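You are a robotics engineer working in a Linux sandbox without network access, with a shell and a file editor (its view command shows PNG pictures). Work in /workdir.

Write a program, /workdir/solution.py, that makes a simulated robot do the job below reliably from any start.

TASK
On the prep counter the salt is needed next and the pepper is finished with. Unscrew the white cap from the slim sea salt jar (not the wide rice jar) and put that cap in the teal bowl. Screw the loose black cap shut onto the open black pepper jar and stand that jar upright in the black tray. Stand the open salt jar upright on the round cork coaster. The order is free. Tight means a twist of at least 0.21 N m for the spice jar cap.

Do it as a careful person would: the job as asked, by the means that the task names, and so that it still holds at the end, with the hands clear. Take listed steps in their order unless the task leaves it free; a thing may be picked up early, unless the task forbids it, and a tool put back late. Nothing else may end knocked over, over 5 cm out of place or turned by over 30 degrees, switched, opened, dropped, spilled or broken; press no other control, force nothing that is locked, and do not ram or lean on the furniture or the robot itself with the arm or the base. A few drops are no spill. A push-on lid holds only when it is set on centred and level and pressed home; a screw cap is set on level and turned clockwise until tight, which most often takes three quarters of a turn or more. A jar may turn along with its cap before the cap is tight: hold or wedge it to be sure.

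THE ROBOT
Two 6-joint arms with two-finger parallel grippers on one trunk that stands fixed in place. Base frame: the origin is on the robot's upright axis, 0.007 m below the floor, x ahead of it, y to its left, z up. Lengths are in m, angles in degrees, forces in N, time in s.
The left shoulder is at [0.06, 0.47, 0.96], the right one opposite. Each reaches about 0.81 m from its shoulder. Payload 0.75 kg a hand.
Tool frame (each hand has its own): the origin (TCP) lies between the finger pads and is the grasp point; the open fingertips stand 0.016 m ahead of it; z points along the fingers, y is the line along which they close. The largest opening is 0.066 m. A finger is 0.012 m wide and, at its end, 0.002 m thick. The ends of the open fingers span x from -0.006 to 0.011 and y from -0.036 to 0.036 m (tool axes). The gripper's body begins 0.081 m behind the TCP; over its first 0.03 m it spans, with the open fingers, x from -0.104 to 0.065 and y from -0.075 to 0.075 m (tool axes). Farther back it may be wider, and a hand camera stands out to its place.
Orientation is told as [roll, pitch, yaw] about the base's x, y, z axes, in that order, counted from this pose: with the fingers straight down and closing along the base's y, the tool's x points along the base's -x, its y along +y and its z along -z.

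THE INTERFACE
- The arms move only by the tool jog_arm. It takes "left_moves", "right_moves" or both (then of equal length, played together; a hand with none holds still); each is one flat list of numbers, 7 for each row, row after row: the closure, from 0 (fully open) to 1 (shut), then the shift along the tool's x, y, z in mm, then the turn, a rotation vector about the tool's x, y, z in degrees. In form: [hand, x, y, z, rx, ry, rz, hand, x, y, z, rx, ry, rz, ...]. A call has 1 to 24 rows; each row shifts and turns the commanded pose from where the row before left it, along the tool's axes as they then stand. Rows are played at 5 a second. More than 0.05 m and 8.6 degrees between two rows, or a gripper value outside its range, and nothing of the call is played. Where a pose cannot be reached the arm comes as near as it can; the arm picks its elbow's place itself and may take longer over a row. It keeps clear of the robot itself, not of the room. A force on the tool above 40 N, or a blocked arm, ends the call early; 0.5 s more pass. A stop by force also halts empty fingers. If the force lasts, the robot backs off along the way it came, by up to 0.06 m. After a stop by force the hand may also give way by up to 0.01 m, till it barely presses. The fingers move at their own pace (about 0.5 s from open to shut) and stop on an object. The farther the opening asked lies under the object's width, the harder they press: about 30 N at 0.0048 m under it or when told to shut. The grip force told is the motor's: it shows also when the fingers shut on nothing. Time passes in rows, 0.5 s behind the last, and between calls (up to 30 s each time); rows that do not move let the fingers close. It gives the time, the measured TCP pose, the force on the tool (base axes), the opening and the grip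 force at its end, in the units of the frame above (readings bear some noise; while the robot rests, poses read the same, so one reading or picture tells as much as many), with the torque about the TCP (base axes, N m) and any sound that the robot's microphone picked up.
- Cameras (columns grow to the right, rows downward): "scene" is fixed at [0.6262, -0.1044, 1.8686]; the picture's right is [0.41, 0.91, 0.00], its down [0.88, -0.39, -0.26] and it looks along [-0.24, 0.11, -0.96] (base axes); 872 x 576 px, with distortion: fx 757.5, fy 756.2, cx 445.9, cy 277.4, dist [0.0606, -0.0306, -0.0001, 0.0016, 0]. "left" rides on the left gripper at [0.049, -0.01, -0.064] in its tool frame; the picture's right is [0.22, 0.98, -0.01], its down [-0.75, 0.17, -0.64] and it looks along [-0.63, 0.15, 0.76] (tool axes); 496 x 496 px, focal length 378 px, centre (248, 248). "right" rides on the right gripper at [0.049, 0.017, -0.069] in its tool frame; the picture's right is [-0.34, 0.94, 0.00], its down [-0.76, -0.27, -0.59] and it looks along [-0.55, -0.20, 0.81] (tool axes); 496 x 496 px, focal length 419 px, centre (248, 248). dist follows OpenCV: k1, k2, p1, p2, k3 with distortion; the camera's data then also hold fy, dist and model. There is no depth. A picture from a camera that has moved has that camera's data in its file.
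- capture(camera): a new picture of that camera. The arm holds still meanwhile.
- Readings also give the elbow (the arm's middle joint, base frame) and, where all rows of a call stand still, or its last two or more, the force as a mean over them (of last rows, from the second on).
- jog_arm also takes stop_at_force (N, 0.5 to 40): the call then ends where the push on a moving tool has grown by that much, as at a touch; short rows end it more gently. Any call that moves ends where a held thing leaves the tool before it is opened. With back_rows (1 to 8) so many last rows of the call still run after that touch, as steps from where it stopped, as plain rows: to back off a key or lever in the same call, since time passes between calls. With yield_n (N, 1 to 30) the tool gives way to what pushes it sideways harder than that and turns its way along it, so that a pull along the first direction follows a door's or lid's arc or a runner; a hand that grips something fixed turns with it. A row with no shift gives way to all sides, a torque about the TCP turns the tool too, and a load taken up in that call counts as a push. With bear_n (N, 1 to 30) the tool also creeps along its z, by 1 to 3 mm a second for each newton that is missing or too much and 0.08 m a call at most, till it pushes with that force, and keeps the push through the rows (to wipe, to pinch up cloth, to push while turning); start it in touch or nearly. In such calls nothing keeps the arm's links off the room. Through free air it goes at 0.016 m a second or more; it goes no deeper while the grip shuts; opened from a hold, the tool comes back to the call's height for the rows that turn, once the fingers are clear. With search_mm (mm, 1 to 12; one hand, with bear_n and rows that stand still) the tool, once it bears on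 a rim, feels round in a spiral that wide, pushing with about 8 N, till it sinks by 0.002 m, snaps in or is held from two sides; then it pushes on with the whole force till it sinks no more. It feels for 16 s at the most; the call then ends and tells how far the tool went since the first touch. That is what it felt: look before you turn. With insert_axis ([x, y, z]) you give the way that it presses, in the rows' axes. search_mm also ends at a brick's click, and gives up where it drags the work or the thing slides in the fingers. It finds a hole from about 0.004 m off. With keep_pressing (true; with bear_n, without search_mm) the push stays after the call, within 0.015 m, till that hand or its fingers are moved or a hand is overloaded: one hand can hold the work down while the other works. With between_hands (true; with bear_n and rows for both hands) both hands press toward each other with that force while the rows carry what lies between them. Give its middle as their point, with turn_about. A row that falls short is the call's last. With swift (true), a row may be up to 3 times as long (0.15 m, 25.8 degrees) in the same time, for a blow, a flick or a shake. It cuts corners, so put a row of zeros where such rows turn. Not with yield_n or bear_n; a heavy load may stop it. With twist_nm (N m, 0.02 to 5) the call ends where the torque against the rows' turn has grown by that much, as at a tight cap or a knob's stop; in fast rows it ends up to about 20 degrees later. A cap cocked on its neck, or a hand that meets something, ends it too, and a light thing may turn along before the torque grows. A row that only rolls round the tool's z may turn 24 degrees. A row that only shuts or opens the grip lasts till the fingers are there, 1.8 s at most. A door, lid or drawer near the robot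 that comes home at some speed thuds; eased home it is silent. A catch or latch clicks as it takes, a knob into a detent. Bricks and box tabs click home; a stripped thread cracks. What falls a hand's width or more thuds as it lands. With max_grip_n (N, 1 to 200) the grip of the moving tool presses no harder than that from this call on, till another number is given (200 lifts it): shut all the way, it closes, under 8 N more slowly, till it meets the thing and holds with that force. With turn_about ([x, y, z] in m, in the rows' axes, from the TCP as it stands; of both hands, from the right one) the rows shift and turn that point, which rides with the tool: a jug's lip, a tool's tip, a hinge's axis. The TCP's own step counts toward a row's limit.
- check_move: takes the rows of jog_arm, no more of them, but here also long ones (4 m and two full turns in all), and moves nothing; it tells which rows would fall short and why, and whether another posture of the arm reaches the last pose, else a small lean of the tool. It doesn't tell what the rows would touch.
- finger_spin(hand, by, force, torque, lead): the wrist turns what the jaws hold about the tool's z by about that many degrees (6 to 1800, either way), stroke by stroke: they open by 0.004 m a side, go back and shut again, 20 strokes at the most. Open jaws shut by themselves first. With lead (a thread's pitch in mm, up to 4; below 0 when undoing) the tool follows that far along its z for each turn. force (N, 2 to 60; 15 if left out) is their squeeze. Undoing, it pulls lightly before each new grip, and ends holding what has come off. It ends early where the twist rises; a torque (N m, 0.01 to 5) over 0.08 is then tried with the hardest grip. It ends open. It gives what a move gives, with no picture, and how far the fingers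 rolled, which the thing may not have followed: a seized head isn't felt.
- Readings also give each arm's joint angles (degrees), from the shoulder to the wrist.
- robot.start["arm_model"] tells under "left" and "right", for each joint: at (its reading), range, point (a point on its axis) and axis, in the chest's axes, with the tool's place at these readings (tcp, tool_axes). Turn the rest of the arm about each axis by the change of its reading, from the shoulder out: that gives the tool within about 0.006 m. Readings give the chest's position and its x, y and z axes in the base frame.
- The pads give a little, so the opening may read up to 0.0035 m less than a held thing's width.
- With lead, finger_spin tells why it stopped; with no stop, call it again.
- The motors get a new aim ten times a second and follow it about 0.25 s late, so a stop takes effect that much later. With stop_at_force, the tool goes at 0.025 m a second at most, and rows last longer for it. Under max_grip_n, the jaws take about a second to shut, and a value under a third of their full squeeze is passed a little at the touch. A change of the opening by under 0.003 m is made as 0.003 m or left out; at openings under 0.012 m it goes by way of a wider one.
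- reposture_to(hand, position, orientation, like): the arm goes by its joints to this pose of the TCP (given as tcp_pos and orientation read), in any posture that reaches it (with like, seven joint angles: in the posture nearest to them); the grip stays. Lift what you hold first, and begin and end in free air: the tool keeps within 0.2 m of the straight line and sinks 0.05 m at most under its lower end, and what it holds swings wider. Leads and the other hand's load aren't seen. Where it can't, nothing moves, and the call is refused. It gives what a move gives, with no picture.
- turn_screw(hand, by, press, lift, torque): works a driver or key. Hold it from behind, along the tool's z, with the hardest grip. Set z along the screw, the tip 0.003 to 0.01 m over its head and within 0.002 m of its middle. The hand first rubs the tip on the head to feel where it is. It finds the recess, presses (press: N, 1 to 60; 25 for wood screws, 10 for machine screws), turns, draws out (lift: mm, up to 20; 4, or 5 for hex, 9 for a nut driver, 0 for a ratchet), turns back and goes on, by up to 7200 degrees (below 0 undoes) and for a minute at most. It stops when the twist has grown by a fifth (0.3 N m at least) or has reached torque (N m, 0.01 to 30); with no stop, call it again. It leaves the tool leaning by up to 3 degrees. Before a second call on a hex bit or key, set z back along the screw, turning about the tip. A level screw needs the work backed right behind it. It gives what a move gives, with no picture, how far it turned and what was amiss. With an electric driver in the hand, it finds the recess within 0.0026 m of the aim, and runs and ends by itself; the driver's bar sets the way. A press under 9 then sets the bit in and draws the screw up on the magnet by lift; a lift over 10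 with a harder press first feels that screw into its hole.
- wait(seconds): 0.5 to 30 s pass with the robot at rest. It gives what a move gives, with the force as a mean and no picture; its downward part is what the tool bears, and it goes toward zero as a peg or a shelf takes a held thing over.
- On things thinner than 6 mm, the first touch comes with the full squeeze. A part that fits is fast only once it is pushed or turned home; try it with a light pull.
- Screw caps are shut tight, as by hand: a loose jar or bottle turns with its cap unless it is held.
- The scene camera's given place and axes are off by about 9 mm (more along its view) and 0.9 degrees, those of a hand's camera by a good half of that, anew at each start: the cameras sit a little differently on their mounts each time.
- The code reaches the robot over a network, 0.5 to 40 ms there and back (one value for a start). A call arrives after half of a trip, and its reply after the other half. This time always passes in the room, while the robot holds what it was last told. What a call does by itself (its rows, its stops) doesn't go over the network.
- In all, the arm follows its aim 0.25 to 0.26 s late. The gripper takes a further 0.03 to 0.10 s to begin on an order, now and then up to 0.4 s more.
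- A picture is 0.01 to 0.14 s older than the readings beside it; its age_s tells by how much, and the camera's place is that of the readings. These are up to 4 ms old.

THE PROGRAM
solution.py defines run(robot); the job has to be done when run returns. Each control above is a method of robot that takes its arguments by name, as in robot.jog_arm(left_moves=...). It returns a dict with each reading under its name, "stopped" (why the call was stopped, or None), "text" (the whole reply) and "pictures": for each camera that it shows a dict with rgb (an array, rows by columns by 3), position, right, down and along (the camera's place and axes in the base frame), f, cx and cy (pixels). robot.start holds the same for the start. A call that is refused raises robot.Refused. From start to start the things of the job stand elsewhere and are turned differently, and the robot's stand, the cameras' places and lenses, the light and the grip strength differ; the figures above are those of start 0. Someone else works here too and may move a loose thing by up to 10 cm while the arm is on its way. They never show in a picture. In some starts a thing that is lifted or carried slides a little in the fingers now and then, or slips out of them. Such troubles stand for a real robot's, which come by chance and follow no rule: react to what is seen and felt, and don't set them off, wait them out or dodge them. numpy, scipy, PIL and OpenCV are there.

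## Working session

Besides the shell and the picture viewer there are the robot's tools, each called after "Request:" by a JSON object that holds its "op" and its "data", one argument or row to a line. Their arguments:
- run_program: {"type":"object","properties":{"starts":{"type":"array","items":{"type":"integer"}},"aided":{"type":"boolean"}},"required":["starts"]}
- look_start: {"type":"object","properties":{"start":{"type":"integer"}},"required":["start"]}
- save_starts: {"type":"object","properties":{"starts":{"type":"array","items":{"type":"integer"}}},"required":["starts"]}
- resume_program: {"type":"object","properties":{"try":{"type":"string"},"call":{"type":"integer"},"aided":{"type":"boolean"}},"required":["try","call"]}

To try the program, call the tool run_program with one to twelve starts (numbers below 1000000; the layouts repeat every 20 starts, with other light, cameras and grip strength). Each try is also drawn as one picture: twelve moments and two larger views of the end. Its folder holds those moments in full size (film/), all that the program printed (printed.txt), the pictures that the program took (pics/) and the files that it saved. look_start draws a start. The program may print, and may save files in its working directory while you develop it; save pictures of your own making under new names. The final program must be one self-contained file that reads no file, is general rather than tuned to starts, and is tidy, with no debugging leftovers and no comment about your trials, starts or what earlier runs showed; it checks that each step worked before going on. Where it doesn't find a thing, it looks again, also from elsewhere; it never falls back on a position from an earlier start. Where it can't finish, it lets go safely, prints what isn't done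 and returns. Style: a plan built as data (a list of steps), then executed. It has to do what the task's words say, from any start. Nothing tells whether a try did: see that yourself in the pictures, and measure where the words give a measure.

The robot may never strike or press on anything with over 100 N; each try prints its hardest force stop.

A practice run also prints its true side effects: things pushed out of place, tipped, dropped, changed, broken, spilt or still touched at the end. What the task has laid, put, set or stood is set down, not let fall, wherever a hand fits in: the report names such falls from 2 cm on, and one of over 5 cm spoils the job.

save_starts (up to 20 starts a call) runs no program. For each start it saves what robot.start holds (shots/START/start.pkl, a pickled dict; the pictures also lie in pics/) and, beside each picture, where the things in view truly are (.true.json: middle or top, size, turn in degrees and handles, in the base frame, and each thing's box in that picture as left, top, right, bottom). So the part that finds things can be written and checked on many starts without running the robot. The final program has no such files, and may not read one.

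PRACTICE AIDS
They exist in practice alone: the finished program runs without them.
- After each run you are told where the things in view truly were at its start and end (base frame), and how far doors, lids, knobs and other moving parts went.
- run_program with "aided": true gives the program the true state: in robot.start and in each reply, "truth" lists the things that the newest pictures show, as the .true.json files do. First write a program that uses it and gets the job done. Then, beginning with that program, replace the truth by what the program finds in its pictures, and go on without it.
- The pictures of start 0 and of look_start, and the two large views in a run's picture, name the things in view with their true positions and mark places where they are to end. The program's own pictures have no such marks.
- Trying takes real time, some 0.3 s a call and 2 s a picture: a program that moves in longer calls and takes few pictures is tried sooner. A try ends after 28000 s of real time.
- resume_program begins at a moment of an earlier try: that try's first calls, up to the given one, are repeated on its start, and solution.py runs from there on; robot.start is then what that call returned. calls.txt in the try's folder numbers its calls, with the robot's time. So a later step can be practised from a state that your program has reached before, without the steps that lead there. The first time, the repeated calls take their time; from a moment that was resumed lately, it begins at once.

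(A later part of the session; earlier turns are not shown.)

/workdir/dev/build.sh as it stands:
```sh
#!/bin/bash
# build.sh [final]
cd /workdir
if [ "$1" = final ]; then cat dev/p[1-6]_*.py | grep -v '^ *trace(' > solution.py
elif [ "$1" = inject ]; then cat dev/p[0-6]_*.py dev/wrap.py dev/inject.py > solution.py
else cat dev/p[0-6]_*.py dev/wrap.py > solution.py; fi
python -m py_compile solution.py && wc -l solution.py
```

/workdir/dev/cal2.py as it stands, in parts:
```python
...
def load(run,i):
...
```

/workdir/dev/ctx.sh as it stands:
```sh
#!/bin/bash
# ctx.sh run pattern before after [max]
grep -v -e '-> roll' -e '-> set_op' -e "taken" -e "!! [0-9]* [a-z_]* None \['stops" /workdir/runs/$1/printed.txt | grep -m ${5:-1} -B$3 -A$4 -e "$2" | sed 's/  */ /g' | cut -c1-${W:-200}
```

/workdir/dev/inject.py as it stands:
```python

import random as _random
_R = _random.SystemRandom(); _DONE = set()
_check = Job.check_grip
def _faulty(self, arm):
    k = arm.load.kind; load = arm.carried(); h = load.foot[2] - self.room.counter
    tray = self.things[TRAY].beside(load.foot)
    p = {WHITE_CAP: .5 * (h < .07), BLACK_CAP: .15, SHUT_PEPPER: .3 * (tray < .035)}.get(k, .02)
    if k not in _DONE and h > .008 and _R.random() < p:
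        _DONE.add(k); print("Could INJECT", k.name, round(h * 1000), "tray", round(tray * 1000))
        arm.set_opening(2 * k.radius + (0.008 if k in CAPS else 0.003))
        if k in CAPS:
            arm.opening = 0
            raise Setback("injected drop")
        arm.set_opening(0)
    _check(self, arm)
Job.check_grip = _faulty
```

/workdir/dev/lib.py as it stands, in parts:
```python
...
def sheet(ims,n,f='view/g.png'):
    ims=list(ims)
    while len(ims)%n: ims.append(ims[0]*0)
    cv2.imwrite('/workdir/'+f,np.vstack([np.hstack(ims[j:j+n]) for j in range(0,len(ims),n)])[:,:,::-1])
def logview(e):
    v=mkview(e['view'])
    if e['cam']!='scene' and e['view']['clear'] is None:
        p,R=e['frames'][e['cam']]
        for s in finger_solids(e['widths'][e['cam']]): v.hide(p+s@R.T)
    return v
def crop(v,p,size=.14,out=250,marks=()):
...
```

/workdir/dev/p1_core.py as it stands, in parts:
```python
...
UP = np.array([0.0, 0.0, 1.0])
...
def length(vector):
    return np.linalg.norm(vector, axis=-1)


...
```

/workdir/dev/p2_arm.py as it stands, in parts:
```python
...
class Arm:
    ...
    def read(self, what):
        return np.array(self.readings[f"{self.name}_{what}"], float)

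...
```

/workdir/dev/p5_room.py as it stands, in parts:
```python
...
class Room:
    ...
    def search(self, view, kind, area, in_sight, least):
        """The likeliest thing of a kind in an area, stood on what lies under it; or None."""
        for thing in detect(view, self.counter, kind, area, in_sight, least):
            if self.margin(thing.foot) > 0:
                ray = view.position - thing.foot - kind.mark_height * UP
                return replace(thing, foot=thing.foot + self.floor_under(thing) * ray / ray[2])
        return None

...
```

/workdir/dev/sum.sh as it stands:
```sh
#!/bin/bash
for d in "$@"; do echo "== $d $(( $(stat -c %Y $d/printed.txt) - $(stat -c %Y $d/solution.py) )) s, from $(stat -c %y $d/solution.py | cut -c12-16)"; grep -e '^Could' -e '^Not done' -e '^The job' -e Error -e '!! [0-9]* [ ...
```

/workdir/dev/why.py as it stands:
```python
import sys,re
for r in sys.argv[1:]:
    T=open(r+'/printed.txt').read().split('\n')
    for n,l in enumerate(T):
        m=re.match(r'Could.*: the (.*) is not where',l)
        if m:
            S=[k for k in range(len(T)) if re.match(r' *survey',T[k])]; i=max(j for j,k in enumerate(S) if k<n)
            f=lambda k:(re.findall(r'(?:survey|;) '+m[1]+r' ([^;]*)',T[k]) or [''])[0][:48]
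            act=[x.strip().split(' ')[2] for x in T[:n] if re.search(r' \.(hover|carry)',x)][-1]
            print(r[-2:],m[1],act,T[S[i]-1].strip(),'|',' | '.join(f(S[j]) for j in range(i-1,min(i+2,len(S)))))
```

Request:
{"op": "run_program", "data": {
  "starts": [41,48,49,50,51,52,53,54,55,56],
  "aided": true
}}

```text
start 41: the program ran to its end; ended at 935 s after 953 calls; force stops 0; side effects: spice jar cap was let fall 2 cm into its place; picture: runs/029_start41/film.png
truly, at the start (base frame, m): spice jar middle [0.446, -0.05, 0.952], turned -87.0 degrees; spice jar cap middle [0.446, -0.05, 0.994], turned -87.0 degrees; bowl middle [0.619, 0.029, 0.932], turned -98.0 degrees; spice jar middle [0.528, -0.379, 0.957], turned 174.0 degrees; takeout tray middle [0.483, 0.176, 0.92], turned 122.0 degrees; coaster middle [0.457, -0.146, 0.908], turned 102.0 degrees; spice jar cap middle [0.336, -0.186, 0.914], turned -95.0 degrees; rice jar lid middle [0.625, -0.162, 1.01], turned -96.0 degrees; lentil jar lid middle [0.627, -0.268, 1.01], turned -110.0 degrees; spice jar cap middle [0.604, -0.07, 1.003], turned -96.0 degrees; rice jar middle [0.625, -0.162, 0.96], turned -96.0 degrees; lentil jar middle [0.627, -0.268, 0.96], turned -110.0 degrees; spice jar middle [0.604, -0.07, 0.957], turned -96.0 degrees; banana piece middle [0.609, -0.382, 0.918], turned -92.0 degrees; spice jar cap middle [0.683, -0.083, 1.003], turned -86.0 degrees; banana piece middle [0.607, -0.43, 0.918], turned -72.0 degrees
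truly, at the end (base frame, m): spice jar middle [0.459, -0.143, 0.958], turned -90.0 degrees; spice jar cap middle [0.624, 0.018, 0.92], turned -111.0 degrees; bowl middle [0.619, 0.029, 0.932], turned -98.0 degrees; spice jar middle [0.507, 0.254, 0.961], turned -118.0 degrees; takeout tray middle [0.506, 0.261, 0.92], turned 121.0 degrees; coaster middle [0.457, -0.146, 0.908], turned 102.0 degrees; spice jar cap middle [0.507, 0.254, 1.007], turned 134.0 degrees; kitchen timer minute button middle [0.523, -0.632, 0.926], slid to -0.0 (shut 0.0, open 0.003); kitchen timer middle [0.536, -0.661, 0.914], turned -96.0 degrees; banana piece middle [0.607, -0.43, 0.918], turned -72.0 degrees; banana piece middle [0.609, -0.382, 0.918], turned -92.0 degrees; lentil jar lid middle [0.627, -0.268, 1.01], turned -110.0 degrees; berry tray middle [0.631, -0.407, 0.918], turned -92.0 degrees; lime half middle [0.659, 0.476, 0.93], turned -96.0 degrees; mango piece middle [0.653, -0.432, 0.919], turned -32.0 degrees; spoon middle [0.623, -0.585, 0.909], turned -88.0 degrees
truly, parts that move: kitchen timer minute button slides from 0 (shut) to 3 (open) mm: -0 at the start, -0 to -0 on the way, -0 at the end; kitchen timer second button slides from 0 (shut) to 3 (open) mm: -0 at the start, -0 to -0 on the way, -0 at the end; kitchen timer start button slides from 0 (shut) to 3 (open) mm: -0 at the start, -0 to -0 on the way, -0 at the end

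start 48: the program ran to its end; ended at 834 s after 854 calls; force stops 0; side effects: none; picture: runs/029_start48/film.png
truly, at the start (base frame, m): spice jar middle [0.386, -0.041, 0.951], turned -81.0 degrees; spice jar cap middle [0.386, -0.041, 0.993], turned -81.0 degrees; bowl middle [0.626, 0.136, 0.931], turned -176.0 degrees; spice jar middle [0.499, -0.231, 0.956], turned -168.0 degrees; takeout tray middle [0.431, 0.132, 0.919], turned 70.0 degrees; coaster middle [0.522, -0.075, 0.908], turned 81.0 degrees; spice jar cap middle [0.36, -0.175, 0.913], turned -115.0 degrees; spice jar cap middle [0.601, 0.032, 1.002], turned -84.0 degrees; lentil jar lid middle [0.627, -0.172, 1.009], turned -64.0 degrees; spice jar middle [0.601, 0.032, 0.956], turned -84.0 degrees; lentil jar middle [0.627, -0.172, 0.959], turned -64.0 degrees; rice jar lid middle [0.648, -0.055, 1.009], turned -79.0 degrees; banana piece middle [0.642, -0.291, 0.918], turned -56.0 degrees; spice jar cap middle [0.681, 0.036, 1.002], turned -74.0 degrees; rice jar middle [0.648, -0.055, 0.959], turned -79.0 degrees
truly, at the end (base frame, m): spice jar middle [0.526, -0.071, 0.957], turned -97.0 degrees; spice jar cap middle [0.638, 0.131, 0.919], turned 83.0 degrees; bowl middle [0.626, 0.136, 0.932], turned -176.0 degrees; spice jar middle [0.436, 0.129, 0.96], turned -129.0 degrees; takeout tray middle [0.431, 0.132, 0.919], turned 70.0 degrees; coaster middle [0.522, -0.075, 0.908], turned 81.0 degrees; lime half middle [0.537, 0.576, 0.929], turned -84.0 degrees; drinking glass middle [0.585, 0.443, 0.956], turned -84.0 degrees; orange half middle [0.532, 0.672, 0.933], turned -84.0 degrees; spice jar cap middle [0.436, 0.129, 1.006], turned -52.0 degrees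; chopping board middle [0.581, 0.613, 0.91], turned -84.0 degrees; grapefruit half middle [0.623, 0.57, 0.936], turned -84.0 degrees; kitchen timer minute button middle [0.64, -0.535, 0.925], slid to -0.0 (shut 0.0, open 0.003); kitchen timer second button middle [0.643, -0.562, 0.925], slid to -0.0 (shut 0.0, open 0.003); kitchen timer start button middle [0.646, -0.589, 0.925], slid to -0.0 (shut 0.0, open 0.003); dough ball middle [0.644, 0.332, 0.926], turned -100.0 degrees
truly, parts that move: kitchen timer minute button slides from 0 (shut) to 3 (open) mm: -0 at the start, -0 to -0 on the way, -0 at the end; kitchen timer second button slides from 0 (shut) to 3 (open) mm: -0 at the start, -0 to -0 on the way, -0 at the end; kitchen timer start button slides from 0 (shut) to 3 (open) mm: -0 at the start, -0 to -0 on the way, -0 at the end

start 49: the program ran to its end; ended at 942 s after 918 calls; force stops 0; side effects: pepper jar tipped; pepper jar was dropped, not set down; picture: runs/029_start49/film.png
truly, at the start (base frame, m): spice jar middle [0.486, 0.058, 0.938], turned 101.0 degrees; spice jar cap middle [0.486, 0.058, 0.98], turned 101.0 degrees; bowl middle [0.582, 0.126, 0.917], turned -81.0 degrees; spice jar middle [0.376, -0.293, 0.943], turned 121.0 degrees; takeout tray middle [0.354, 0.159, 0.906], turned -158.0 degrees; coaster middle [0.471, -0.193, 0.895], turned 69.0 degrees; spice jar cap middle [0.339, -0.064, 0.9], turned -73.0 degrees; spice jar cap middle [0.561, 0.03, 0.989], turned -90.0 degrees; spice jar middle [0.561, 0.03, 0.943], turned -90.0 degrees; rice jar lid middle [0.591, -0.06, 0.996], turned -90.0 degrees; lentil jar lid middle [0.592, -0.165, 0.996], turned -90.0 degrees; rice jar middle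 [0.591, -0.06, 0.946], turned -90.0 degrees; spice jar cap middle [0.641, 0.025, 0.989], turned -80.0 degrees; lentil jar middle [0.592, -0.165, 0.946], turned -90.0 degrees; spice jar middle [0.641, 0.025, 0.943], turned -80.0 degrees; banana piece middle [0.589, -0.266, 0.904], turned -90.0 degrees
truly, at the end (base frame, m): spice jar middle [0.472, -0.188, 0.944], turned 83.0 degrees; spice jar cap middle [0.592, 0.12, 0.906], turned 124.0 degrees; bowl middle [0.582, 0.126, 0.917], turned -81.0 degrees; spice jar middle [0.468, 0.013, 0.914], turned 23.0 degrees; takeout tray middle [0.352, 0.169, 0.906], turned -163.0 degrees; coaster middle [0.471, -0.193, 0.895], turned 69.0 degrees; kitchen timer minute button middle [0.539, -0.538, 0.912], slid to -0.0 (shut 0.0, open 0.003); kitchen timer second button middle [0.539, -0.565, 0.912], slid to -0.0 (shut 0.0, open 0.003); kitchen timer start button middle [0.539, -0.592, 0.912], slid to -0.0 (shut 0.0, open 0.003); kitchen timer middle [0.555, -0.565, 0.9], turned -90.0 degrees; drinking glass middle [0.605, 0.441, 0.938], turned -72.0 degrees; banana piece middle [0.589, -0.314, 0.904], turned -70.0 degrees; chopping board middle [0.604, 0.61, 0.897], turned -90.0 degrees; dough ball middle [0.612, 0.317, 0.913], turned -89.0 degrees; grapefruit half middle [0.641, 0.562, 0.924], turned -90.0 degrees; spoon middle [0.633, -0.48, 0.895], turned -82.0 degrees
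truly, parts that move: kitchen timer minute button slides from 0 (shut) to 3 (open) mm: -0 at the start, -0 to -0 on the way, -0 at the end; kitchen timer second button slides from 0 (shut) to 3 (open) mm: -0 at the start, -0 to -0 on the way, -0 at the end; kitchen timer start button slides from 0 (shut) to 3 (open) mm: -0 at the start, -0 to -0 on the way, -0 at the end

start 50: the program ran to its end; ended at 767 s after 751 calls; force stops 0; side effects: pepper jar tipped; picture: runs/029_start50/film.png
truly, at the start (base frame, m): spice jar middle [0.39, 0.108, 0.946], turned 176.0 degrees; spice jar cap middle [0.39, 0.108, 0.988], turned 176.0 degrees; bowl middle [0.6, 0.184, 0.926], turned -87.0 degrees; spice jar middle [0.464, -0.258, 0.951], turned 68.0 degrees; takeout tray middle [0.365, 0.242, 0.915], turned 77.0 degrees; coaster middle [0.47, 0.013, 0.903], turned 81.0 degrees; spice jar cap middle [0.397, -0.101, 0.909], turned -88.0 degrees; spice jar cap middle [0.581, 0.078, 0.997], turned -94.0 degrees; spice jar middle [0.581, 0.078, 0.951], turned -94.0 degrees; rice jar lid middle [0.605, -0.014, 1.005], turned -94.0 degrees; lentil jar lid middle [0.625, -0.116, 1.005], turned -123.0 degrees; banana piece middle [0.578, -0.217, 0.913], turned -99.0 degrees; spice jar cap middle [0.66, 0.068, 0.997], turned -84.0 degrees; rice jar middle [0.605, -0.014, 0.955], turned -94.0 degrees; banana piece middle [0.57, -0.264, 0.913], turned -79.0 degrees; lentil jar middle [0.625, -0.116, 0.955], turned -123.0 degrees
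truly, at the end (base frame, m): spice jar middle [0.475, 0.016, 0.953], turned 164.0 degrees; spice jar cap middle [0.616, 0.175, 0.918], turned 177.0 degrees; bowl middle [0.6, 0.184, 0.926], turned -87.0 degrees; spice jar middle [0.324, 0.066, 0.923], turned 165.0 degrees; takeout tray middle [0.365, 0.242, 0.915], turned 77.0 degrees; coaster middle [0.47, 0.013, 0.903], turned 81.0 degrees; kitchen timer minute button middle [0.52, -0.487, 0.921], slid to -0.0 (shut 0.0, open 0.003); kitchen timer second button middle [0.519, -0.514, 0.921], slid to -0.0 (shut 0.0, open 0.003); kitchen timer start button middle [0.517, -0.541, 0.921], slid to -0.0 (shut 0.0, open 0.003); kitchen timer middle [0.535, -0.515, 0.909], turned -94.0 degrees; drinking glass middle [0.637, 0.485, 0.951], turned -94.0 degrees; spoon middle [0.618, -0.436, 0.904], turned -86.0 degrees; banana piece middle [0.57, -0.264, 0.913], turned -79.0 degrees; dough ball middle [0.639, 0.367, 0.921], turned -94.0 degrees; side plate middle [0.638, 0.345, 0.911], turned -94.0 degrees; dough ball middle [0.637, 0.323, 0.921], turned -94.0 degrees
truly, parts that move: kitchen timer minute button slides from 0 (shut) to 3 (open) mm: -0 at the start, -0 to -0 on the way, -0 at the end; kitchen timer second button slides from 0 (shut) to 3 (open) mm: -0 at the start, -0 to -0 on the way, -0 at the end; kitchen timer start button slides from 0 (shut) to 3 (open) mm: -0 at the start, -0 to -0 on the way, -0 at the end

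start 51: the program ran to its end; ended at 862 s after 830 calls; force stops 0; side effects: none; picture: runs/029_start51/film.png
truly, at the start (base frame, m): spice jar middle [0.522, 0.098, 0.944], turned 87.0 degrees; spice jar cap middle [0.522, 0.098, 0.986], turned 87.0 degrees; bowl middle [0.702, 0.124, 0.924], turned -111.0 degrees; spice jar middle [0.443, -0.223, 0.949], turned 151.0 degrees; takeout tray middle [0.382, 0.187, 0.913], turned 102.0 degrees; coaster middle [0.536, -0.111, 0.901], turned 29.0 degrees; spice jar cap middle [0.418, -0.079, 0.907], turned -120.0 degrees; spice jar cap middle [0.652, 0.021, 0.995], turned -94.0 degrees; rice jar lid middle [0.675, -0.071, 1.003], turned -94.0 degrees; spice jar middle [0.652, 0.021, 0.949], turned -94.0 degrees; lentil jar lid middle [0.686, -0.177, 1.003], turned -96.0 degrees
truly, at the end (base frame, m): spice jar middle [0.536, -0.109, 0.951], turned 55.0 degrees; spice jar cap middle [0.712, 0.118, 0.912], turned 52.0 degrees; bowl middle [0.702, 0.124, 0.924], turned -111.0 degrees; spice jar middle [0.385, 0.185, 0.953], turned 176.0 degrees; takeout tray middle [0.382, 0.187, 0.913], turned 102.0 degrees; coaster middle [0.536, -0.11, 0.901], turned 29.0 degrees; spice jar cap middle [0.385, 0.185, 0.999], turned 72.0 degrees; kitchen timer minute button middle [0.586, -0.544, 0.919], slid to -0.0 (shut 0.0, open 0.003); kitchen timer second button middle [0.584, -0.571, 0.919], slid to -0.0 (shut 0.0, open 0.003); kitchen timer start button middle [0.582, -0.598, 0.919], slid to -0.0 (shut 0.0, open 0.003); kitchen timer middle [0.599, -0.572, 0.907], turned -94.0 degrees; orange half middle [0.604, 0.626, 0.927], turned -37.0 degrees; banana piece middle [0.632, -0.348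, 0.911], turned -55.0 degrees; banana piece middle [0.62, -0.302, 0.911], turned -75.0 degrees; berry tray middle [0.648, -0.319, 0.91], turned -75.0 degrees; lime half middle [0.678, 0.564, 0.923], turned -37.0 degrees
truly, parts that move: kitchen timer minute button slides from 0 (shut) to 3 (open) mm: -0 at the start, -0 to -0 on the way, -0 at the end; kitchen timer second button slides from 0 (shut) to 3 (open) mm: -0 at the start, -0 to -0 on the way, -0 at the end; kitchen timer start button slides from 0 (shut) to 3 (open) mm: -0 at the start, -0 to -0 on the way, -0 at the end

start 52: the program ran to its end; ended at 850 s after 844 calls; force stops 0; side effects: none; picture: runs/029_start52/film.png
truly, at the start (base frame, m): spice jar middle [0.412, 0.068, 0.947], turned -84.0 degrees; spice jar cap middle [0.412, 0.068, 0.989], turned -84.0 degrees; bowl middle [0.688, 0.179, 0.928], turned -81.0 degrees; spice jar middle [0.477, -0.154, 0.952], turned 10.0 degrees; takeout tray middle [0.517, 0.271, 0.916], turned -121.0 degrees; coaster middle [0.527, 0.04, 0.904], turned -142.0 degrees; spice jar cap middle [0.427, -0.027, 0.91], turned -75.0 degrees; spice jar cap middle [0.675, 0.077, 0.998], turned -93.0 degrees; rice jar lid middle [0.65, -0.018, 1.006], turned -103.0 degrees; spice jar middle [0.675, 0.077, 0.952], turned -93.0 degrees; rice jar middle [0.65, -0.018, 0.956], turned -103.0 degrees; lentil jar lid middle [0.694, -0.119, 1.006], turned -93.0 degrees
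truly, at the end (base frame, m): spice jar middle [0.528, 0.04, 0.954], turned -73.0 degrees; spice jar cap middle [0.686, 0.18, 0.916], turned 31.0 degrees; bowl middle [0.688, 0.179, 0.928], turned -81.0 degrees; spice jar middle [0.518, 0.267, 0.956], turned 50.0 degrees; takeout tray middle [0.517, 0.271, 0.916], turned -121.0 degrees; coaster middle [0.527, 0.04, 0.904], turned -142.0 degrees; spice jar cap middle [0.518, 0.267, 1.002], turned 92.0 degrees; kitchen timer minute button middle [0.619, -0.488, 0.922], slid to -0.0 (shut 0.0, open 0.003); kitchen timer second button middle [0.617, -0.515, 0.922], slid to -0.0 (shut 0.0, open 0.003); kitchen timer start button middle [0.616, -0.542, 0.922], slid to -0.0 (shut 0.0, open 0.003); kitchen timer middle [0.633, -0.516, 0.91], turned -93.0 degrees; drinking glass middle [0.669, 0.492, 0.948], turned -43.0 degrees
truly, parts that move: kitchen timer minute button slides from 0 (shut) to 3 (open) mm: -0 at the start, -0 to -0 on the way, -0 at the end; kitchen timer second button slides from 0 (shut) to 3 (open) mm: -0 at the start, -0 to -0 on the way, -0 at the end; kitchen timer start button slides from 0 (shut) to 3 (open) mm: -0 at the start, -0 to -0 on the way, -0 at the end

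start 53: the program ran to its end; ended at 825 s after 791 calls; force stops 0; side effects: pepper jar tipped; picture: runs/029_start53/film.png
truly, at the start (base frame, m): spice jar middle [0.352, 0.092, 0.956], turned -73.0 degrees; spice jar cap middle [0.352, 0.092, 0.998], turned -73.0 degrees; bowl middle [0.613, 0.131, 0.936], turned -81.0 degrees; spice jar middle [0.502, -0.191, 0.961], turned -121.0 degrees; takeout tray middle [0.38, 0.235, 0.924], turned 177.0 degrees; coaster middle [0.499, -0.1, 0.913], turned -1.0 degrees; spice jar cap middle [0.386, -0.15, 0.918], turned -117.0 degrees; spice jar cap middle [0.596, 0.021, 1.007], turned -92.0 degrees; rice jar lid middle [0.623, -0.07, 1.014], turned -92.0 degrees; spice jar middle [0.596, 0.021, 0.961], turned -92.0 degrees; rice jar middle [0.623, -0.07, 0.964], turned -92.0 degrees; banana piece middle [0.549, -0.325, 0.922], turned -114.0 degrees; lentil jar lid middle [0.661, -0.173, 1.014], turned -76.0 degrees; banana piece middle [0.582, -0.29, 0.922], turned -134.0 degrees; berry tray middle [0.582, -0.323, 0.922], turned -134.0 degrees; lentil jar middle [0.661, -0.173, 0.964], turned -76.0 degrees
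truly, at the end (base frame, m): spice jar middle [0.501, -0.098, 0.963], turned -90.0 degrees; spice jar cap middle [0.617, 0.128, 0.924], turned -66.0 degrees; bowl middle [0.613, 0.131, 0.936], turned -81.0 degrees; spice jar middle [0.358, 0.254, 0.949], turned 164.0 degrees; takeout tray middle [0.378, 0.239, 0.924], turned 175.0 degrees; coaster middle [0.499, -0.099, 0.913], turned -1.0 degrees; spice jar cap middle [0.378, 0.294, 0.962], turned -25.0 degrees; kitchen timer minute button middle [0.556, -0.546, 0.93], slid to -0.0 (shut 0.0, open 0.003); kitchen timer second button middle [0.555, -0.573, 0.93], slid to -0.0 (shut 0.0, open 0.003); drinking glass middle [0.595, 0.422, 0.957], turned -69.0 degrees; kitchen timer start button middle [0.555, -0.6, 0.93], slid to -0.0 (shut 0.0, open 0.003); banana piece middle [0.549, -0.325, 0.922], turned -114.0 degrees; kitchen timer middle [0.571, -0.574, 0.918], turned -92.0 degrees; mango piece middle [0.582, -0.356, 0.923], turned -74.0 degrees; berry tray middle [0.582, -0.323, 0.922], turned -134.0 degrees; lime half middle [0.612, 0.57, 0.934], turned -92.0 degrees
truly, parts that move: probe thermometer button slides from 0 (shut) to 3 (open) mm: -0 at the start, -0 to -0 on the way, -0 at the end; kitchen timer minute button slides from 0 (shut) to 3 (open) mm: -0 at the start, -0 to -0 on the way, -0 at the end; kitchen timer second button slides from 0 (shut) to 3 (open) mm: -0 at the start, -0 to -0 on the way, -0 at the end; kitchen timer start button slides from 0 (shut) to 3 (open) mm: -0 at the start, -0 to -0 on the way, -0 at the end

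start 54: the program ran to its end; ended at 799 s after 768 calls; force stops 0; side effects: none; picture: runs/029_start54/film.png
truly, at the start (base frame, m): spice jar middle [0.365, -0.02, 0.945], turned 151.0 degrees; spice jar cap middle [0.365, -0.02, 0.987], turned 151.0 degrees; bowl middle [0.642, 0.088, 0.924], turned -82.0 degrees; spice jar middle [0.439, -0.308, 0.95], turned -175.0 degrees; takeout tray middle [0.423, 0.111, 0.913], turned -124.0 degrees; coaster middle [0.455, -0.097, 0.902], turned 0.0 degrees; spice jar cap middle [0.395, -0.189, 0.907], turned -71.0 degrees; lentil jar lid middle [0.603, -0.21, 1.003], turned -95.0 degrees; rice jar lid middle [0.612, -0.105, 1.003], turned -95.0 degrees; lentil jar middle [0.603, -0.21, 0.953], turned -95.0 degrees; spice jar cap middle [0.589, -0.013, 0.996], turned -95.0 degrees; rice jar middle [0.612, -0.105, 0.953], turned -95.0 degrees; banana piece middle [0.597, -0.312, 0.911], turned -93.0 degrees; drinking glass middle [0.639, 0.392, 0.946], turned -113.0 degrees; banana piece middle [0.595, -0.36, 0.911], turned -73.0 degrees; spice jar middle [0.589, -0.013, 0.95], turned -95.0 degrees
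truly, at the end (base frame, m): spice jar middle [0.457, -0.097, 0.952], turned 131.0 degrees; spice jar cap middle [0.649, 0.077, 0.913], turned 140.0 degrees; bowl middle [0.642, 0.088, 0.924], turned -82.0 degrees; spice jar middle [0.422, 0.11, 0.954], turned -128.0 degrees; takeout tray middle [0.423, 0.111, 0.913], turned -124.0 degrees; coaster middle [0.455, -0.096, 0.902], turned 0.0 degrees; kitchen timer minute button middle [0.517, -0.577, 0.919], slid to -0.0 (shut 0.0, open 0.003); kitchen timer second button middle [0.515, -0.604, 0.919], slid to -0.0 (shut 0.0, open 0.003); kitchen timer start button middle [0.513, -0.631, 0.919], slid to -0.0 (shut 0.0, open 0.003); kitchen timer middle [0.531, -0.605, 0.907], turned -95.0 degrees; banana piece middle [0.595, -0.36, 0.911], turned -73.0 degrees; drinking glass middle [0.639, 0.392, 0.946], turned -113.0 degrees; spice jar cap middle [0.422, 0.11, 1.0], turned 114.0 degrees; banana piece middle [0.597, -0.312, 0.911], turned -93.0 degrees; spoon middle [0.616, -0.528, 0.902], turned -87.0 degrees; berry tray middle [0.619, -0.337, 0.911], turned -93.0 degrees
truly, parts that move: kitchen timer minute button slides from 0 (shut) to 3 (open) mm: -0 at the start, -0 to -0 on the way, -0 at the end; kitchen timer second button slides from 0 (shut) to 3 (open) mm: -0 at the start, -0 to -0 on the way, -0 at the end; kitchen timer start button slides from 0 (shut) to 3 (open) mm: -0 at the start, -0 to -0 on the way, -0 at the end

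start 55: the program ran to its end; ended at 1170 s after 1093 calls; force stops 0; side effects: pepper jar tipped; pepper jar was dropped, not set down; spice jar cap was let fall 3 cm into its place; picture: runs/029_start55/film.png
truly, at the start (base frame, m): spice jar middle [0.432, -0.024, 0.939], turned -136.0 degrees; spice jar cap middle [0.432, -0.024, 0.981], turned -136.0 degrees; bowl middle [0.712, 0.132, 0.919], turned -20.0 degrees; spice jar middle [0.427, -0.183, 0.944], turned 54.0 degrees; takeout tray middle [0.484, 0.303, 0.907], turned -151.0 degrees; coaster middle [0.529, -0.068, 0.896], turned 77.0 degrees; spice jar cap middle [0.37, -0.114, 0.901], turned -96.0 degrees; lentil jar lid middle [0.639, -0.157, 0.997], turned -95.0 degrees; spice jar cap middle [0.624, 0.04, 0.99], turned -95.0 degrees; rice jar lid middle [0.657, -0.054, 0.997], turned -78.0 degrees; lentil jar middle [0.639, -0.157, 0.947], turned -95.0 degrees; spice jar middle [0.624, 0.04, 0.944], turned -95.0 degrees; rice jar middle [0.657, -0.054, 0.947], turned -78.0 degrees
truly, at the end (base frame, m): spice jar middle [0.529, -0.068, 0.945], turned -131.0 degrees; spice jar cap middle [0.723, 0.125, 0.907], turned -124.0 degrees; bowl middle [0.712, 0.132, 0.919], turned -20.0 degrees; spice jar middle [0.579, 0.156, 0.915], turned 36.0 degrees; takeout tray middle [0.484, 0.303, 0.907], turned -151.0 degrees; coaster middle [0.529, -0.068, 0.896], turned 77.0 degrees; kitchen timer minute button middle [0.555, -0.525, 0.913], slid to -0.0 (shut 0.0, open 0.003); kitchen timer second button middle [0.553, -0.552, 0.913], slid to -0.0 (shut 0.0, open 0.003); kitchen timer start button middle [0.55, -0.578, 0.913], slid to -0.0 (shut 0.0, open 0.003);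 kitchen timer middle [0.568, -0.553, 0.901], turned -95.0 degrees; drinking glass middle [0.687, 0.446, 0.945], turned -95.0 degrees
truly, parts that move: kitchen timer minute button slides from 0 (shut) to 3 (open) mm: -0 at the start, -0 to -0 on the way, -0 at the end; kitchen timer second button slides from 0 (shut) to 3 (open) mm: -0 at the start, -0 to -0 on the way, -0 at the end; kitchen timer start button slides from 0 (shut) to 3 (open) mm: -0 at the start, -0 to -0 on the way, -0 at the end

start 56: the program ran to its end; ended at 786 s after 749 calls; force stops 0; side effects: salt jar/cap was dropped, not set down; spice jar cap was let fall 6 cm into its place; picture: runs/029_start56/film.png
truly, at the start (base frame, m): spice jar middle [0.525, -0.085, 0.946], turned -62.0 degrees; spice jar cap middle [0.525, -0.085, 0.988], turned -62.0 degrees; bowl middle [0.611, 0.087, 0.927], turned -88.0 degrees; spice jar middle [0.474, -0.303, 0.951], turned -12.0 degrees; takeout tray middle [0.384, 0.21, 0.915], turned 27.0 degrees; coaster middle [0.368, -0.079, 0.903], turned 92.0 degrees; spice jar cap middle [0.32, -0.165, 0.909], turned -126.0 degrees; spice jar cap middle [0.591, -0.027, 0.997], turned -89.0 degrees; lentil jar lid middle [0.625, -0.221, 1.005], turned -89.0 degrees; spice jar middle [0.591, -0.027, 0.951], turned -89.0 degrees; rice jar lid middle [0.623, -0.116, 1.005], turned -89.0 degrees; lentil jar middle [0.625, -0.221, 0.955], turned -89.0 degrees; rice jar middle [0.623, -0.116, 0.955], turned -89.0 degrees; spice jar cap middle [0.671, -0.03, 0.997], turned -79.0 degrees; banana piece middle [0.638, -0.322, 0.912], turned -89.0 degrees; spice jar middle [0.671, -0.03, 0.951], turned -79.0 degrees
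truly, at the end (base frame, m): spice jar middle [0.369, -0.077, 0.953], turned -46.0 degrees; spice jar cap middle [0.539, 0.074, 0.908], turned 64.0 degrees; bowl middle [0.611, 0.087, 0.927], turned -88.0 degrees; spice jar middle [0.388, 0.204, 0.955], turned 47.0 degrees; takeout tray middle [0.384, 0.21, 0.915], turned 27.0 degrees; coaster middle [0.368, -0.079, 0.903], turned 92.0 degrees; spice jar cap middle [0.388, 0.204, 1.001], turned 39.0 degrees; lime half middle [0.58, 0.525, 0.925], turned -89.0 degrees; kitchen timer minute button middle [0.578, -0.595, 0.921], slid to -0.0 (shut 0.0, open 0.003); orange half middle [0.583, 0.609, 0.93], turned -89.0 degrees; kitchen timer second button middle [0.579, -0.622, 0.921], slid to -0.0 (shut 0.0, open 0.003); kitchen timer start button middle [0.58, -0.649, 0.921], slid to -0.0 (shut 0.0, open 0.003); drinking glass middle [0.64, 0.392, 0.948], turned -103.0 degrees; kitchen timer middle [0.595, -0.622, 0.909], turned -89.0 degrees; chopping board middle [0.625, 0.554, 0.906], turned -89.0 degrees; grapefruit half middle [0.661, 0.513, 0.934], turned -89.0 degrees
truly, parts that move: kitchen timer minute button slides from 0 (shut) to 3 (open) mm: -0 at the start, -0 to -0 on the way, -0 at the end; kitchen timer second button slides from 0 (shut) to 3 (open) mm: -0 at the start, -0 to -0 on the way, -0 at the end; kitchen timer start button slides from 0 (shut) to 3 (open) mm: -0 at the start, -0 to -0 on the way, -0 at the end
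```

```bash
cd /workdir; dev/build.sh; dev/sum.sh runs/029_* | cut -c1-140 | uniq -c | sed 's/^ *//'
```

```text
1825 solution.py
1 == runs/029_start41 2603 s, from 01:30
1 Could not stand the open salt jar on the coaster: the tray is not where it was.
1 Could INJECT black cap 16 tray 418
1 Could not set the black cap on the pepper jar: injected drop.
1 Could not set the black cap on the pepper jar: the pepper jar has slid in the fingers.
1 Could INJECT shut pepper jar 52 tray 30
1 Could not stand the pepper jar in the tray: the shut pepper jar has slid in the fingers.
1 The job is done.
1 == runs/029_start48 2429 s, from 01:28
1 Could INJECT white cap 18 tray 62
1 Could not put the white cap in the bowl: injected drop.
1 Could INJECT black cap 16 tray 240
1 Could not set the black cap on the pepper jar: injected drop.
1 Could INJECT shut pepper jar 49 tray 34
1 Could not stand the pepper jar in the tray: the shut pepper jar has slid in the fingers.
1 The job is done.
1 == runs/029_start49 2816 s, from 01:32
1 Could INJECT open salt jar 18 tray 142
1 Could not stand the open salt jar on the coaster: the open salt jar has slid in the fingers.
1 Could INJECT black cap 118 tray 338
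1 Could not set the black cap on the pepper jar: injected drop.
1 Could INJECT shut pepper jar 49 tray 22
1 Could not stand the pepper jar in the tray: the shut pepper jar has slid in the fingers.
2 Could not stand the pepper jar in the tray: the shut pepper jar is nowhere to be seen.
1 Not done: stand the pepper jar in the tray.
1 == runs/029_start50 1819 s, from 01:30
1 Could not stand the open salt jar on the coaster: the open salt jar has slid in the fingers.
1 Could INJECT shut pepper jar 50 tray 8
1 Could not stand the pepper jar in the tray: the shut pepper jar has slid in the fingers.
2 Could not stand the pepper jar in the tray: the shut pepper jar is nowhere to be seen.
1 Not done: stand the pepper jar in the tray.
1 == runs/029_start51 2446 s, from 01:29
1 Could INJECT black cap 15 tray 361
1 Could not set the black cap on the pepper jar: injected drop.
1 Could INJECT shut pepper jar 51 tray 34
1 Could not stand the pepper jar in the tray: the shut pepper jar has slid in the fingers.
1 The job is done.
1 == runs/029_start52 2516 s, from 01:31
1 Could INJECT white cap 61 tray 20
1 Could not put the white cap in the bowl: injected drop.
1 Could INJECT black cap 13 tray 461
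1 Could not set the black cap on the pepper jar: injected drop.
1 Could INJECT shut pepper jar 50 tray 31
1 Could not stand the pepper jar in the tray: the shut pepper jar has slid in the fingers.
1 The job is done.
1 == runs/029_start53 2089 s, from 01:29
1 Could INJECT white cap 18 tray 124
1 Could not put the white cap in the bowl: injected drop.
1 Could INJECT black cap 15 tray 464
1 Could not set the black cap on the pepper jar: injected drop.
1 Could INJECT shut pepper jar 50 tray -13
1 Could not stand the pepper jar in the tray: the shut pepper jar has slid in the fingers.
2 Could not stand the pepper jar in the tray: the shut pepper jar is nowhere to be seen.
1 Not done: stand the pepper jar in the tray.
1 == runs/029_start54 2039 s, from 01:30
1 Could not unscrew the white cap from the salt jar: the salt jar has slid in the fingers.
1 Could INJECT black cap 18 tray 256
1 Could not set the black cap on the pepper jar: injected drop.
1 Could INJECT shut pepper jar 51 tray 6
1 Could not stand the pepper jar in the tray: the shut pepper jar has slid in the fingers.
1 The job is done.
1 == runs/029_start55 3287 s, from 01:30
1 Could INJECT black cap 15 tray 551
1 Could not set the black cap on the pepper jar: injected drop.
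2 Could not set the black cap on the pepper jar: a close look does not show the black cap.
1 Could not stand the pepper jar in the tray: the shut pepper jar has slid in the fingers.
1 Could INJECT shut pepper jar 50 tray 10
1 Could not stand the pepper jar in the tray: the shut pepper jar has slid in the fingers.
10 Could not stand the pepper jar in the tray: the fingers did not meet the shut pepper jar.
1 Not done: stand the pepper jar in the tray.
1 == runs/029_start56 2824 s, from 01:29
1 Could not put the white cap in the bowl: the open salt jar is not where it was.
1 Could INJECT white cap 69 tray 93
1 Could not put the white cap in the bowl: injected drop.
1 Could not put the white cap in the bowl: there is no room to handle the white cap.
1 Could INJECT pepper jar 58 tray 119
1 Could not set the black cap on the pepper jar: the pepper jar has slid in the fingers.
1 Could INJECT black cap 24 tray 76
1 Could not set the black cap on the pepper jar: injected drop.
1 Could not put the white cap in the bowl: there is no room to handle the white cap.
1 Not done: put the white cap in the bowl.
```

```bash
cd /workdir; cat > dev/after.py <<'EOF'
# after.py RUN pattern count : actions and the true jar after the last line that matches
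exec(open('/workdir/dev/lib.py').read())
import re
run='/workdir/runs/'+sys.argv[1]; L=pickle.load(open(run+'/log.pkl','rb')); T=open(run+'/printed.txt').read().split('\n')
n=[i for i,l in enumerate(T) if sys.argv[2] in l][int(sys.argv[4]) if len(sys.argv)>4 else -1]; c=0; d=.042 if 'salt' in T[n] else .046
for l in T[n-int(sys.argv[5]) if len(sys.argv)>5 else n:]:
    m=re.match(r' *view (\d+) (\w+)',l); o=None
    if m and m[2]!='scene':
        e=L[int(m[1])]; p=e['frames'][m[2]][0]; z=e['counter']*UP
        t=sorted([t for t in e['truth'] if t['name']=='spice jar' and abs(t['size'][0]-d)<.001],key=lambda t:length(t['centre']-p))
        o=f"  v{m[1]} tcp{((p-z)*1000).round()} w{e['widths'][m[2]]*1000:.1f} "+(f"jar-tcp{((t[0]['centre']-p)*1000).round()} z{(t[0]['centre']-z)[2]*1000:.0f} tilt{t[0]['tilt']}" if t else '')
    elif re.match(r'likeness|slide',l): print(' '+l,end='')
    elif re.search(r'^Could|\.(carry|set_down|clear_hands|pick_up)|-> descend|!! \d+ \w+ [^N]',l): o=l.strip()[:110]
    if o: print('\n'+o,end=''); c+=1
    if c>=int(sys.argv[3]): break
print()
EOF
for s in 49 50 53 55 54; do echo -n == $s; python dev/after.py 029_start$s 'INJECT shut' 13; done
```

```text
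== 49
Could INJECT shut pepper jar 49 tray 22
  v149 tcp[346.  76. 107.] w0.0 jar-tcp[121. -63. -84.] z24 tilt90 likeness 0.3 0.16 slide 32.0
Could not stand the pepper jar in the tray: the shut pepper jar has slid in the fingers.
#853 t884 .clear_hands
#858 t891 .clear_hands shut pepper jar tray
  v153 tcp[ 301. -200.  305.] w65.6 jar-tcp[ 167.  213. -282.] z24 tilt90
  v154 tcp[ 379. -120.  273.] w65.6 jar-tcp[  89.  133. -250.] z24 tilt90
  v155 tcp[ 266. -398.  305.] w65.6 jar-tcp[ 202.  411. -282.] z24 tilt90
  v156 tcp[ 420. -321.  285.] w65.6 jar-tcp[  48.  334. -261.] z24 tilt90
  v157 tcp[301. 201. 306.] w65.9 jar-tcp[ 167. -188. -283.] z24 tilt90
  v158 tcp[379. 120. 273.] w65.9 jar-tcp[  89. -107. -250.] z24 tilt90
  v159 tcp[265. 398. 305.] w65.9 jar-tcp[ 203. -385. -282.] z24 tilt90
  v160 tcp[420. 321. 285.] w65.9 jar-tcp[ 141. -291. -233.] z53 tilt0
== 50
Could INJECT shut pepper jar 50 tray 8
  v107 tcp[363. 158. 105.] w44.5 jar-tcp[  6.  -4. -23.] z82 tilt0 likeness 0.43 0.18 slide 32.0
Could not stand the pepper jar in the tray: the shut pepper jar has slid in the fingers.
#678 t702 .clear_hands
#680 t704 .set_down left P([363.6 158.5 985.9] 36/0/20)
#680 t704 .carry left P([363.6 158.5 985.9] 36/0/20)
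-> descend True
#691 t716 .clear_hands shut pepper jar tray
  v112 tcp[ 302. -201.  297.] w65.9 jar-tcp[  22.  267. -273.] z24 tilt90
  v113 tcp[ 378. -120.  264.] w65.9 jar-tcp[ -54.  186. -240.] z24 tilt90
  v114 tcp[ 265. -398.  298.] w65.9 jar-tcp[  59.  464. -273.] z24 tilt90
  v115 tcp[ 419. -322.  276.] w65.9 jar-tcp[ -95.  388. -252.] z24 tilt90
  v116 tcp[301. 200. 297.] w65.9 jar-tcp[  23. -134. -273.] z24 tilt90
== 53
Could INJECT shut pepper jar 50 tray -13
  v131 tcp[377. 194. 107.] w0.0 jar-tcp[-19.  60. -66.] z41 tilt74 likeness 0.26 0.15 slide 32.0
Could not stand the pepper jar in the tray: the shut pepper jar has slid in the fingers.
#726 t766 .clear_hands
#731 t774 .clear_hands shut pepper jar tray
  v135 tcp[ 302. -200.  288.] w65.9 jar-tcp[  56.  454. -247.] z41 tilt74
  v136 tcp[ 379. -120.  255.] w65.9 jar-tcp[ 217.  141. -202.] z53 tilt0
  v137 tcp[ 265. -398.  288.] w65.9 jar-tcp[  93.  652. -247.] z41 tilt74
  v138 tcp[ 419. -321.  267.] w65.9 jar-tcp[ -61.  575. -226.] z41 tilt74
  v139 tcp[301. 199. 288.] w65.9 jar-tcp[  57.   55. -247.] z41 tilt74
  v140 tcp[378. 120. 256.] w65.9 jar-tcp[ -20.  134. -215.] z41 tilt74
  v141 tcp[265. 398. 288.] w65.9 jar-tcp[  93. -144. -247.] z41 tilt74
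  v142 tcp[419. 321. 268.] w65.9 jar-tcp[ -61.  -67. -226.] z41 tilt74
== 55
Could INJECT shut pepper jar 50 tray 10
  v158 tcp[479. 221. 107.] w0.0 jar-tcp[100. -65. -83.] z23 tilt90 likeness 0.16 0.16 slide 32.0
Could not stand the pepper jar in the tray: the shut pepper jar has slid in the fingers.
#868 t908 .clear_hands
#873 t915 .clear_hands shut pepper jar tray
#874 t915 .pick_up shut pepper jar O(1.55 left P([464.  217.8 947.8] 55/0/-40))
-> descend False
Could not stand the pepper jar in the tray: the fingers did not meet the shut pepper jar.
#890 t933 .clear_hands
#894 t939 .clear_hands shut pepper jar tray
#895 t939 .pick_up shut pepper jar O(1.51 left P([464.  217.4 947.8] 55/0/-40))
-> descend False
Could not stand the pepper jar in the tray: the fingers did not meet the shut pepper jar.
== 54
Could INJECT shut pepper jar 51 tray 6
  v119 tcp[400.  29. 108.] w44.0 jar-tcp[ -3.   3. -26.] z83 tilt2 likeness 0.76 0.36 slide 23.0
Could not stand the pepper jar in the tray: the shut pepper jar has slid in the fingers.
#729 t766 .set_down left P([423.6 107.7 980.3] 36/0/20) tray
#729 t766 .carry left P([423.6 107.7 980.3] 36/0/20) tray
  v120 tcp[397.  27. 125.] w44.0 jar-tcp[ -3.   4. -25.] z100 tilt3 likeness 0.61 0.61 slide 0.0
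  v122 tcp[403.  46. 127.] w44.0 jar-tcp[ -2.   3. -25.] z102 tilt2 likeness 0.95 0.95 slide 0.0
  v124 tcp[411.  66. 128.] w44.0 jar-tcp[ -2.   3. -25.] z103 tilt2 likeness 0.92 0.92 slide 0.0
  v126 tcp[416.  87. 129.] w44.0 jar-tcp[ -2.   3. -25.] z104 tilt2 likeness 0.94 0.94 slide 0.0
  v128 tcp[424. 108. 128.] w44.0 jar-tcp[ -3.   2. -25.] z103 tilt3 likeness 0.96 0.96 slide 0.0
-> descend True
#763 t792 .clear_hands
```

```bash
cd /workdir && python dev/why.py runs/029_*; grep -n -e '^measure black' -e '^Could' -e 'pick_up black' runs/029_start55/printed.txt | head -14 | cut -c1-150; W=170 dev/ctx.sh 029_start55 'close look does not' 32 0 | grep -v '^ descend'
```

```text
41 tray .carry view 37 scene | [485. 173.] s0.99 e[ 2.3 -3.2] | [508. 257.] s0.97 e[ 1.5 -3.5] | [507. 258.] s0.90 e[ 1.5 -2.7]
56 open salt jar .carry view 37 scene | [330.  92.] s0.36 e[0.7 0. ] | [330.  92.] s0.00 e[0.7 0. ] | [330.  92.] s0.00 e[0.7 0. ]
642:  #355 t363 .pick_up black cap O(0.83 right P([ 371.  -114.2  912.6] 50/0/-30))
764:#427 t445 .pick_up black cap O(0.00 right P([ 346.1 -300.4  910.6] 90/155/0))
795:measure black cap [-0.936  0.521 -1.28 ] 4 119 140 contrast [0.93 0.55]
832:Could INJECT black cap 15 tray 551
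836:Could not set the black cap on the pepper jar: injected drop.
866:  #477 t506 .pick_up black cap O(0.58 right P([ 509.9 -329.9  925.3] 90/90/0))
894:measure black cap [ 9.891  8.146 -4.421] -9 44 140 contrast [0.47 0.37]
895:Could not set the black cap on the pepper jar: a close look does not show the black cap.
910:  #499 t532 .pick_up black cap O(0.58 right P([ 509.9 -329.9  925.3] 90/90/0))
938:measure black cap [ 8.937  9.862 -0.15 ] -29 44 140 contrast [0.44 0.44]
939:Could not set the black cap on the pepper jar: a close look does not show the black cap.
954:  #521 t558 .pick_up black cap O(0.58 right P([ 509.9 -329.9  925.3] 90/90/0))
982:measure black cap [ 9.843  7.544 -5.239] -15 57 140 contrast [0.46 0.37]
1087:#595 t641 .pick_up black cap O(0.00 right P([ 350.2 -304.9  910.6] 90/155/0))
 view 80 scene
 survey black cap [ 510. -330.] s0.98 e[-12.1 -0.9]; pepper jar [ 429. -182.] s0.84 e[0.6 0.1]; coaster [530. -68.] s1.00 e[1.1 0.3]; bowl [713. 133.] s1.00 e[0.7 0.6]; t
#477 t506 .work_spot 
 -> work_spot [pepper jar@[ 428.6 -181.9 891.6]s0.84 O(0.46 left P([ 425.6 -179.3 944.1] 12/0/20))]
#477 t506 .relay black cap [ 0.345 -0.3 0.892]
 #477 t506 .pick_up black cap O(0.58 right P([ 509.9 -329.9 925.3] 90/90/0))
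 #477 t506 .inspect right black cap P([ 509.9 -329.9 925.3] 90/90/0) 0.056
 #477 t506 .hover right black cap P([ 509.9 -329.9 925.3] 90/-90/0) 0.066
 #477 t506 right.swing P([ 509.9 -329.9 1076.6] 77/-90/0)
 err [-1.7 -1.9 -6. ] [-0.4 1.2 -0.4] F [-15.7 -5.6 -6.5] T [-0.05 0.31 -0.01] w 66.0 
 #479 t512 right.set_opening 0.066
 err [-1.7 -1.9 -6. ] [-0.4 1.2 -0.4] F [-16.4 -5.2 -6.8] T [ 0.01 0.29 -0.03] w 66.0 
 view 81 scene
 survey black cap [ 510. -330.] s0.98 e[-12.1 -0.9]; pepper jar [ 430. -182.] s1.00 e[1.5 0.1]; coaster [530. -68.] s1.00 e[1.1 0.3]; bowl [713. 133.] s1.00 e[0.7 0.6]; t
 #481 t514 right.descend P([ 509.9 -329.9 925.3] 90/-90/0) 0.056
 -> descend False
 err [0. 0.4 0. ] [-0.2 0.2 -0.2] F [3. 1. 6.1] T [-0.16 0.36 0.04] w 66.0 
 view 82 right
 #492 t523 right.roll_to 90
 err [-1.1 0.3 -2.4] [-0.1 0.7 -0.2] F [-13.5 -3.6 -2.8] T [-0.04 -0.2 0.02] w 66.0 
 view 83 right
measure black cap [ 9.891 8.146 -4.421] -9 44 140 contrast [0.47 0.37]
Could not set the black cap on the pepper jar: a close look does not show the black cap.
```

```bash
cd /workdir && python - <<'EOF'
exec(open('/workdir/dev/lib.py').read())
L=pickle.load(open('runs/029_start55/log.pkl','rb')); ims=[]
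print([(t['centre'],t['tilt']) for t in L[82]['truth'] if t['name']=='spice jar cap'][:3])
ims+=[crop(logview(L[80]),np.array([.51,-.33,.91]),.25,330),cv2.resize(L[82]['view']['rgb'],(330,330)),cv2.resize(L[83]['view']['rgb'],(330,330))]
L=pickle.load(open('runs/029_start56/log.pkl','rb'))
ims+=[crop(logview(L[i]),np.array([.33,.092,L[i]['counter']+.076]),.14,330) for i in (35,36,37)]
sheet(ims,3)
EOF
```

```text
[([0.723, 0.125, 0.907], 0), ([0.522, -0.329, 0.901], 0)]
```

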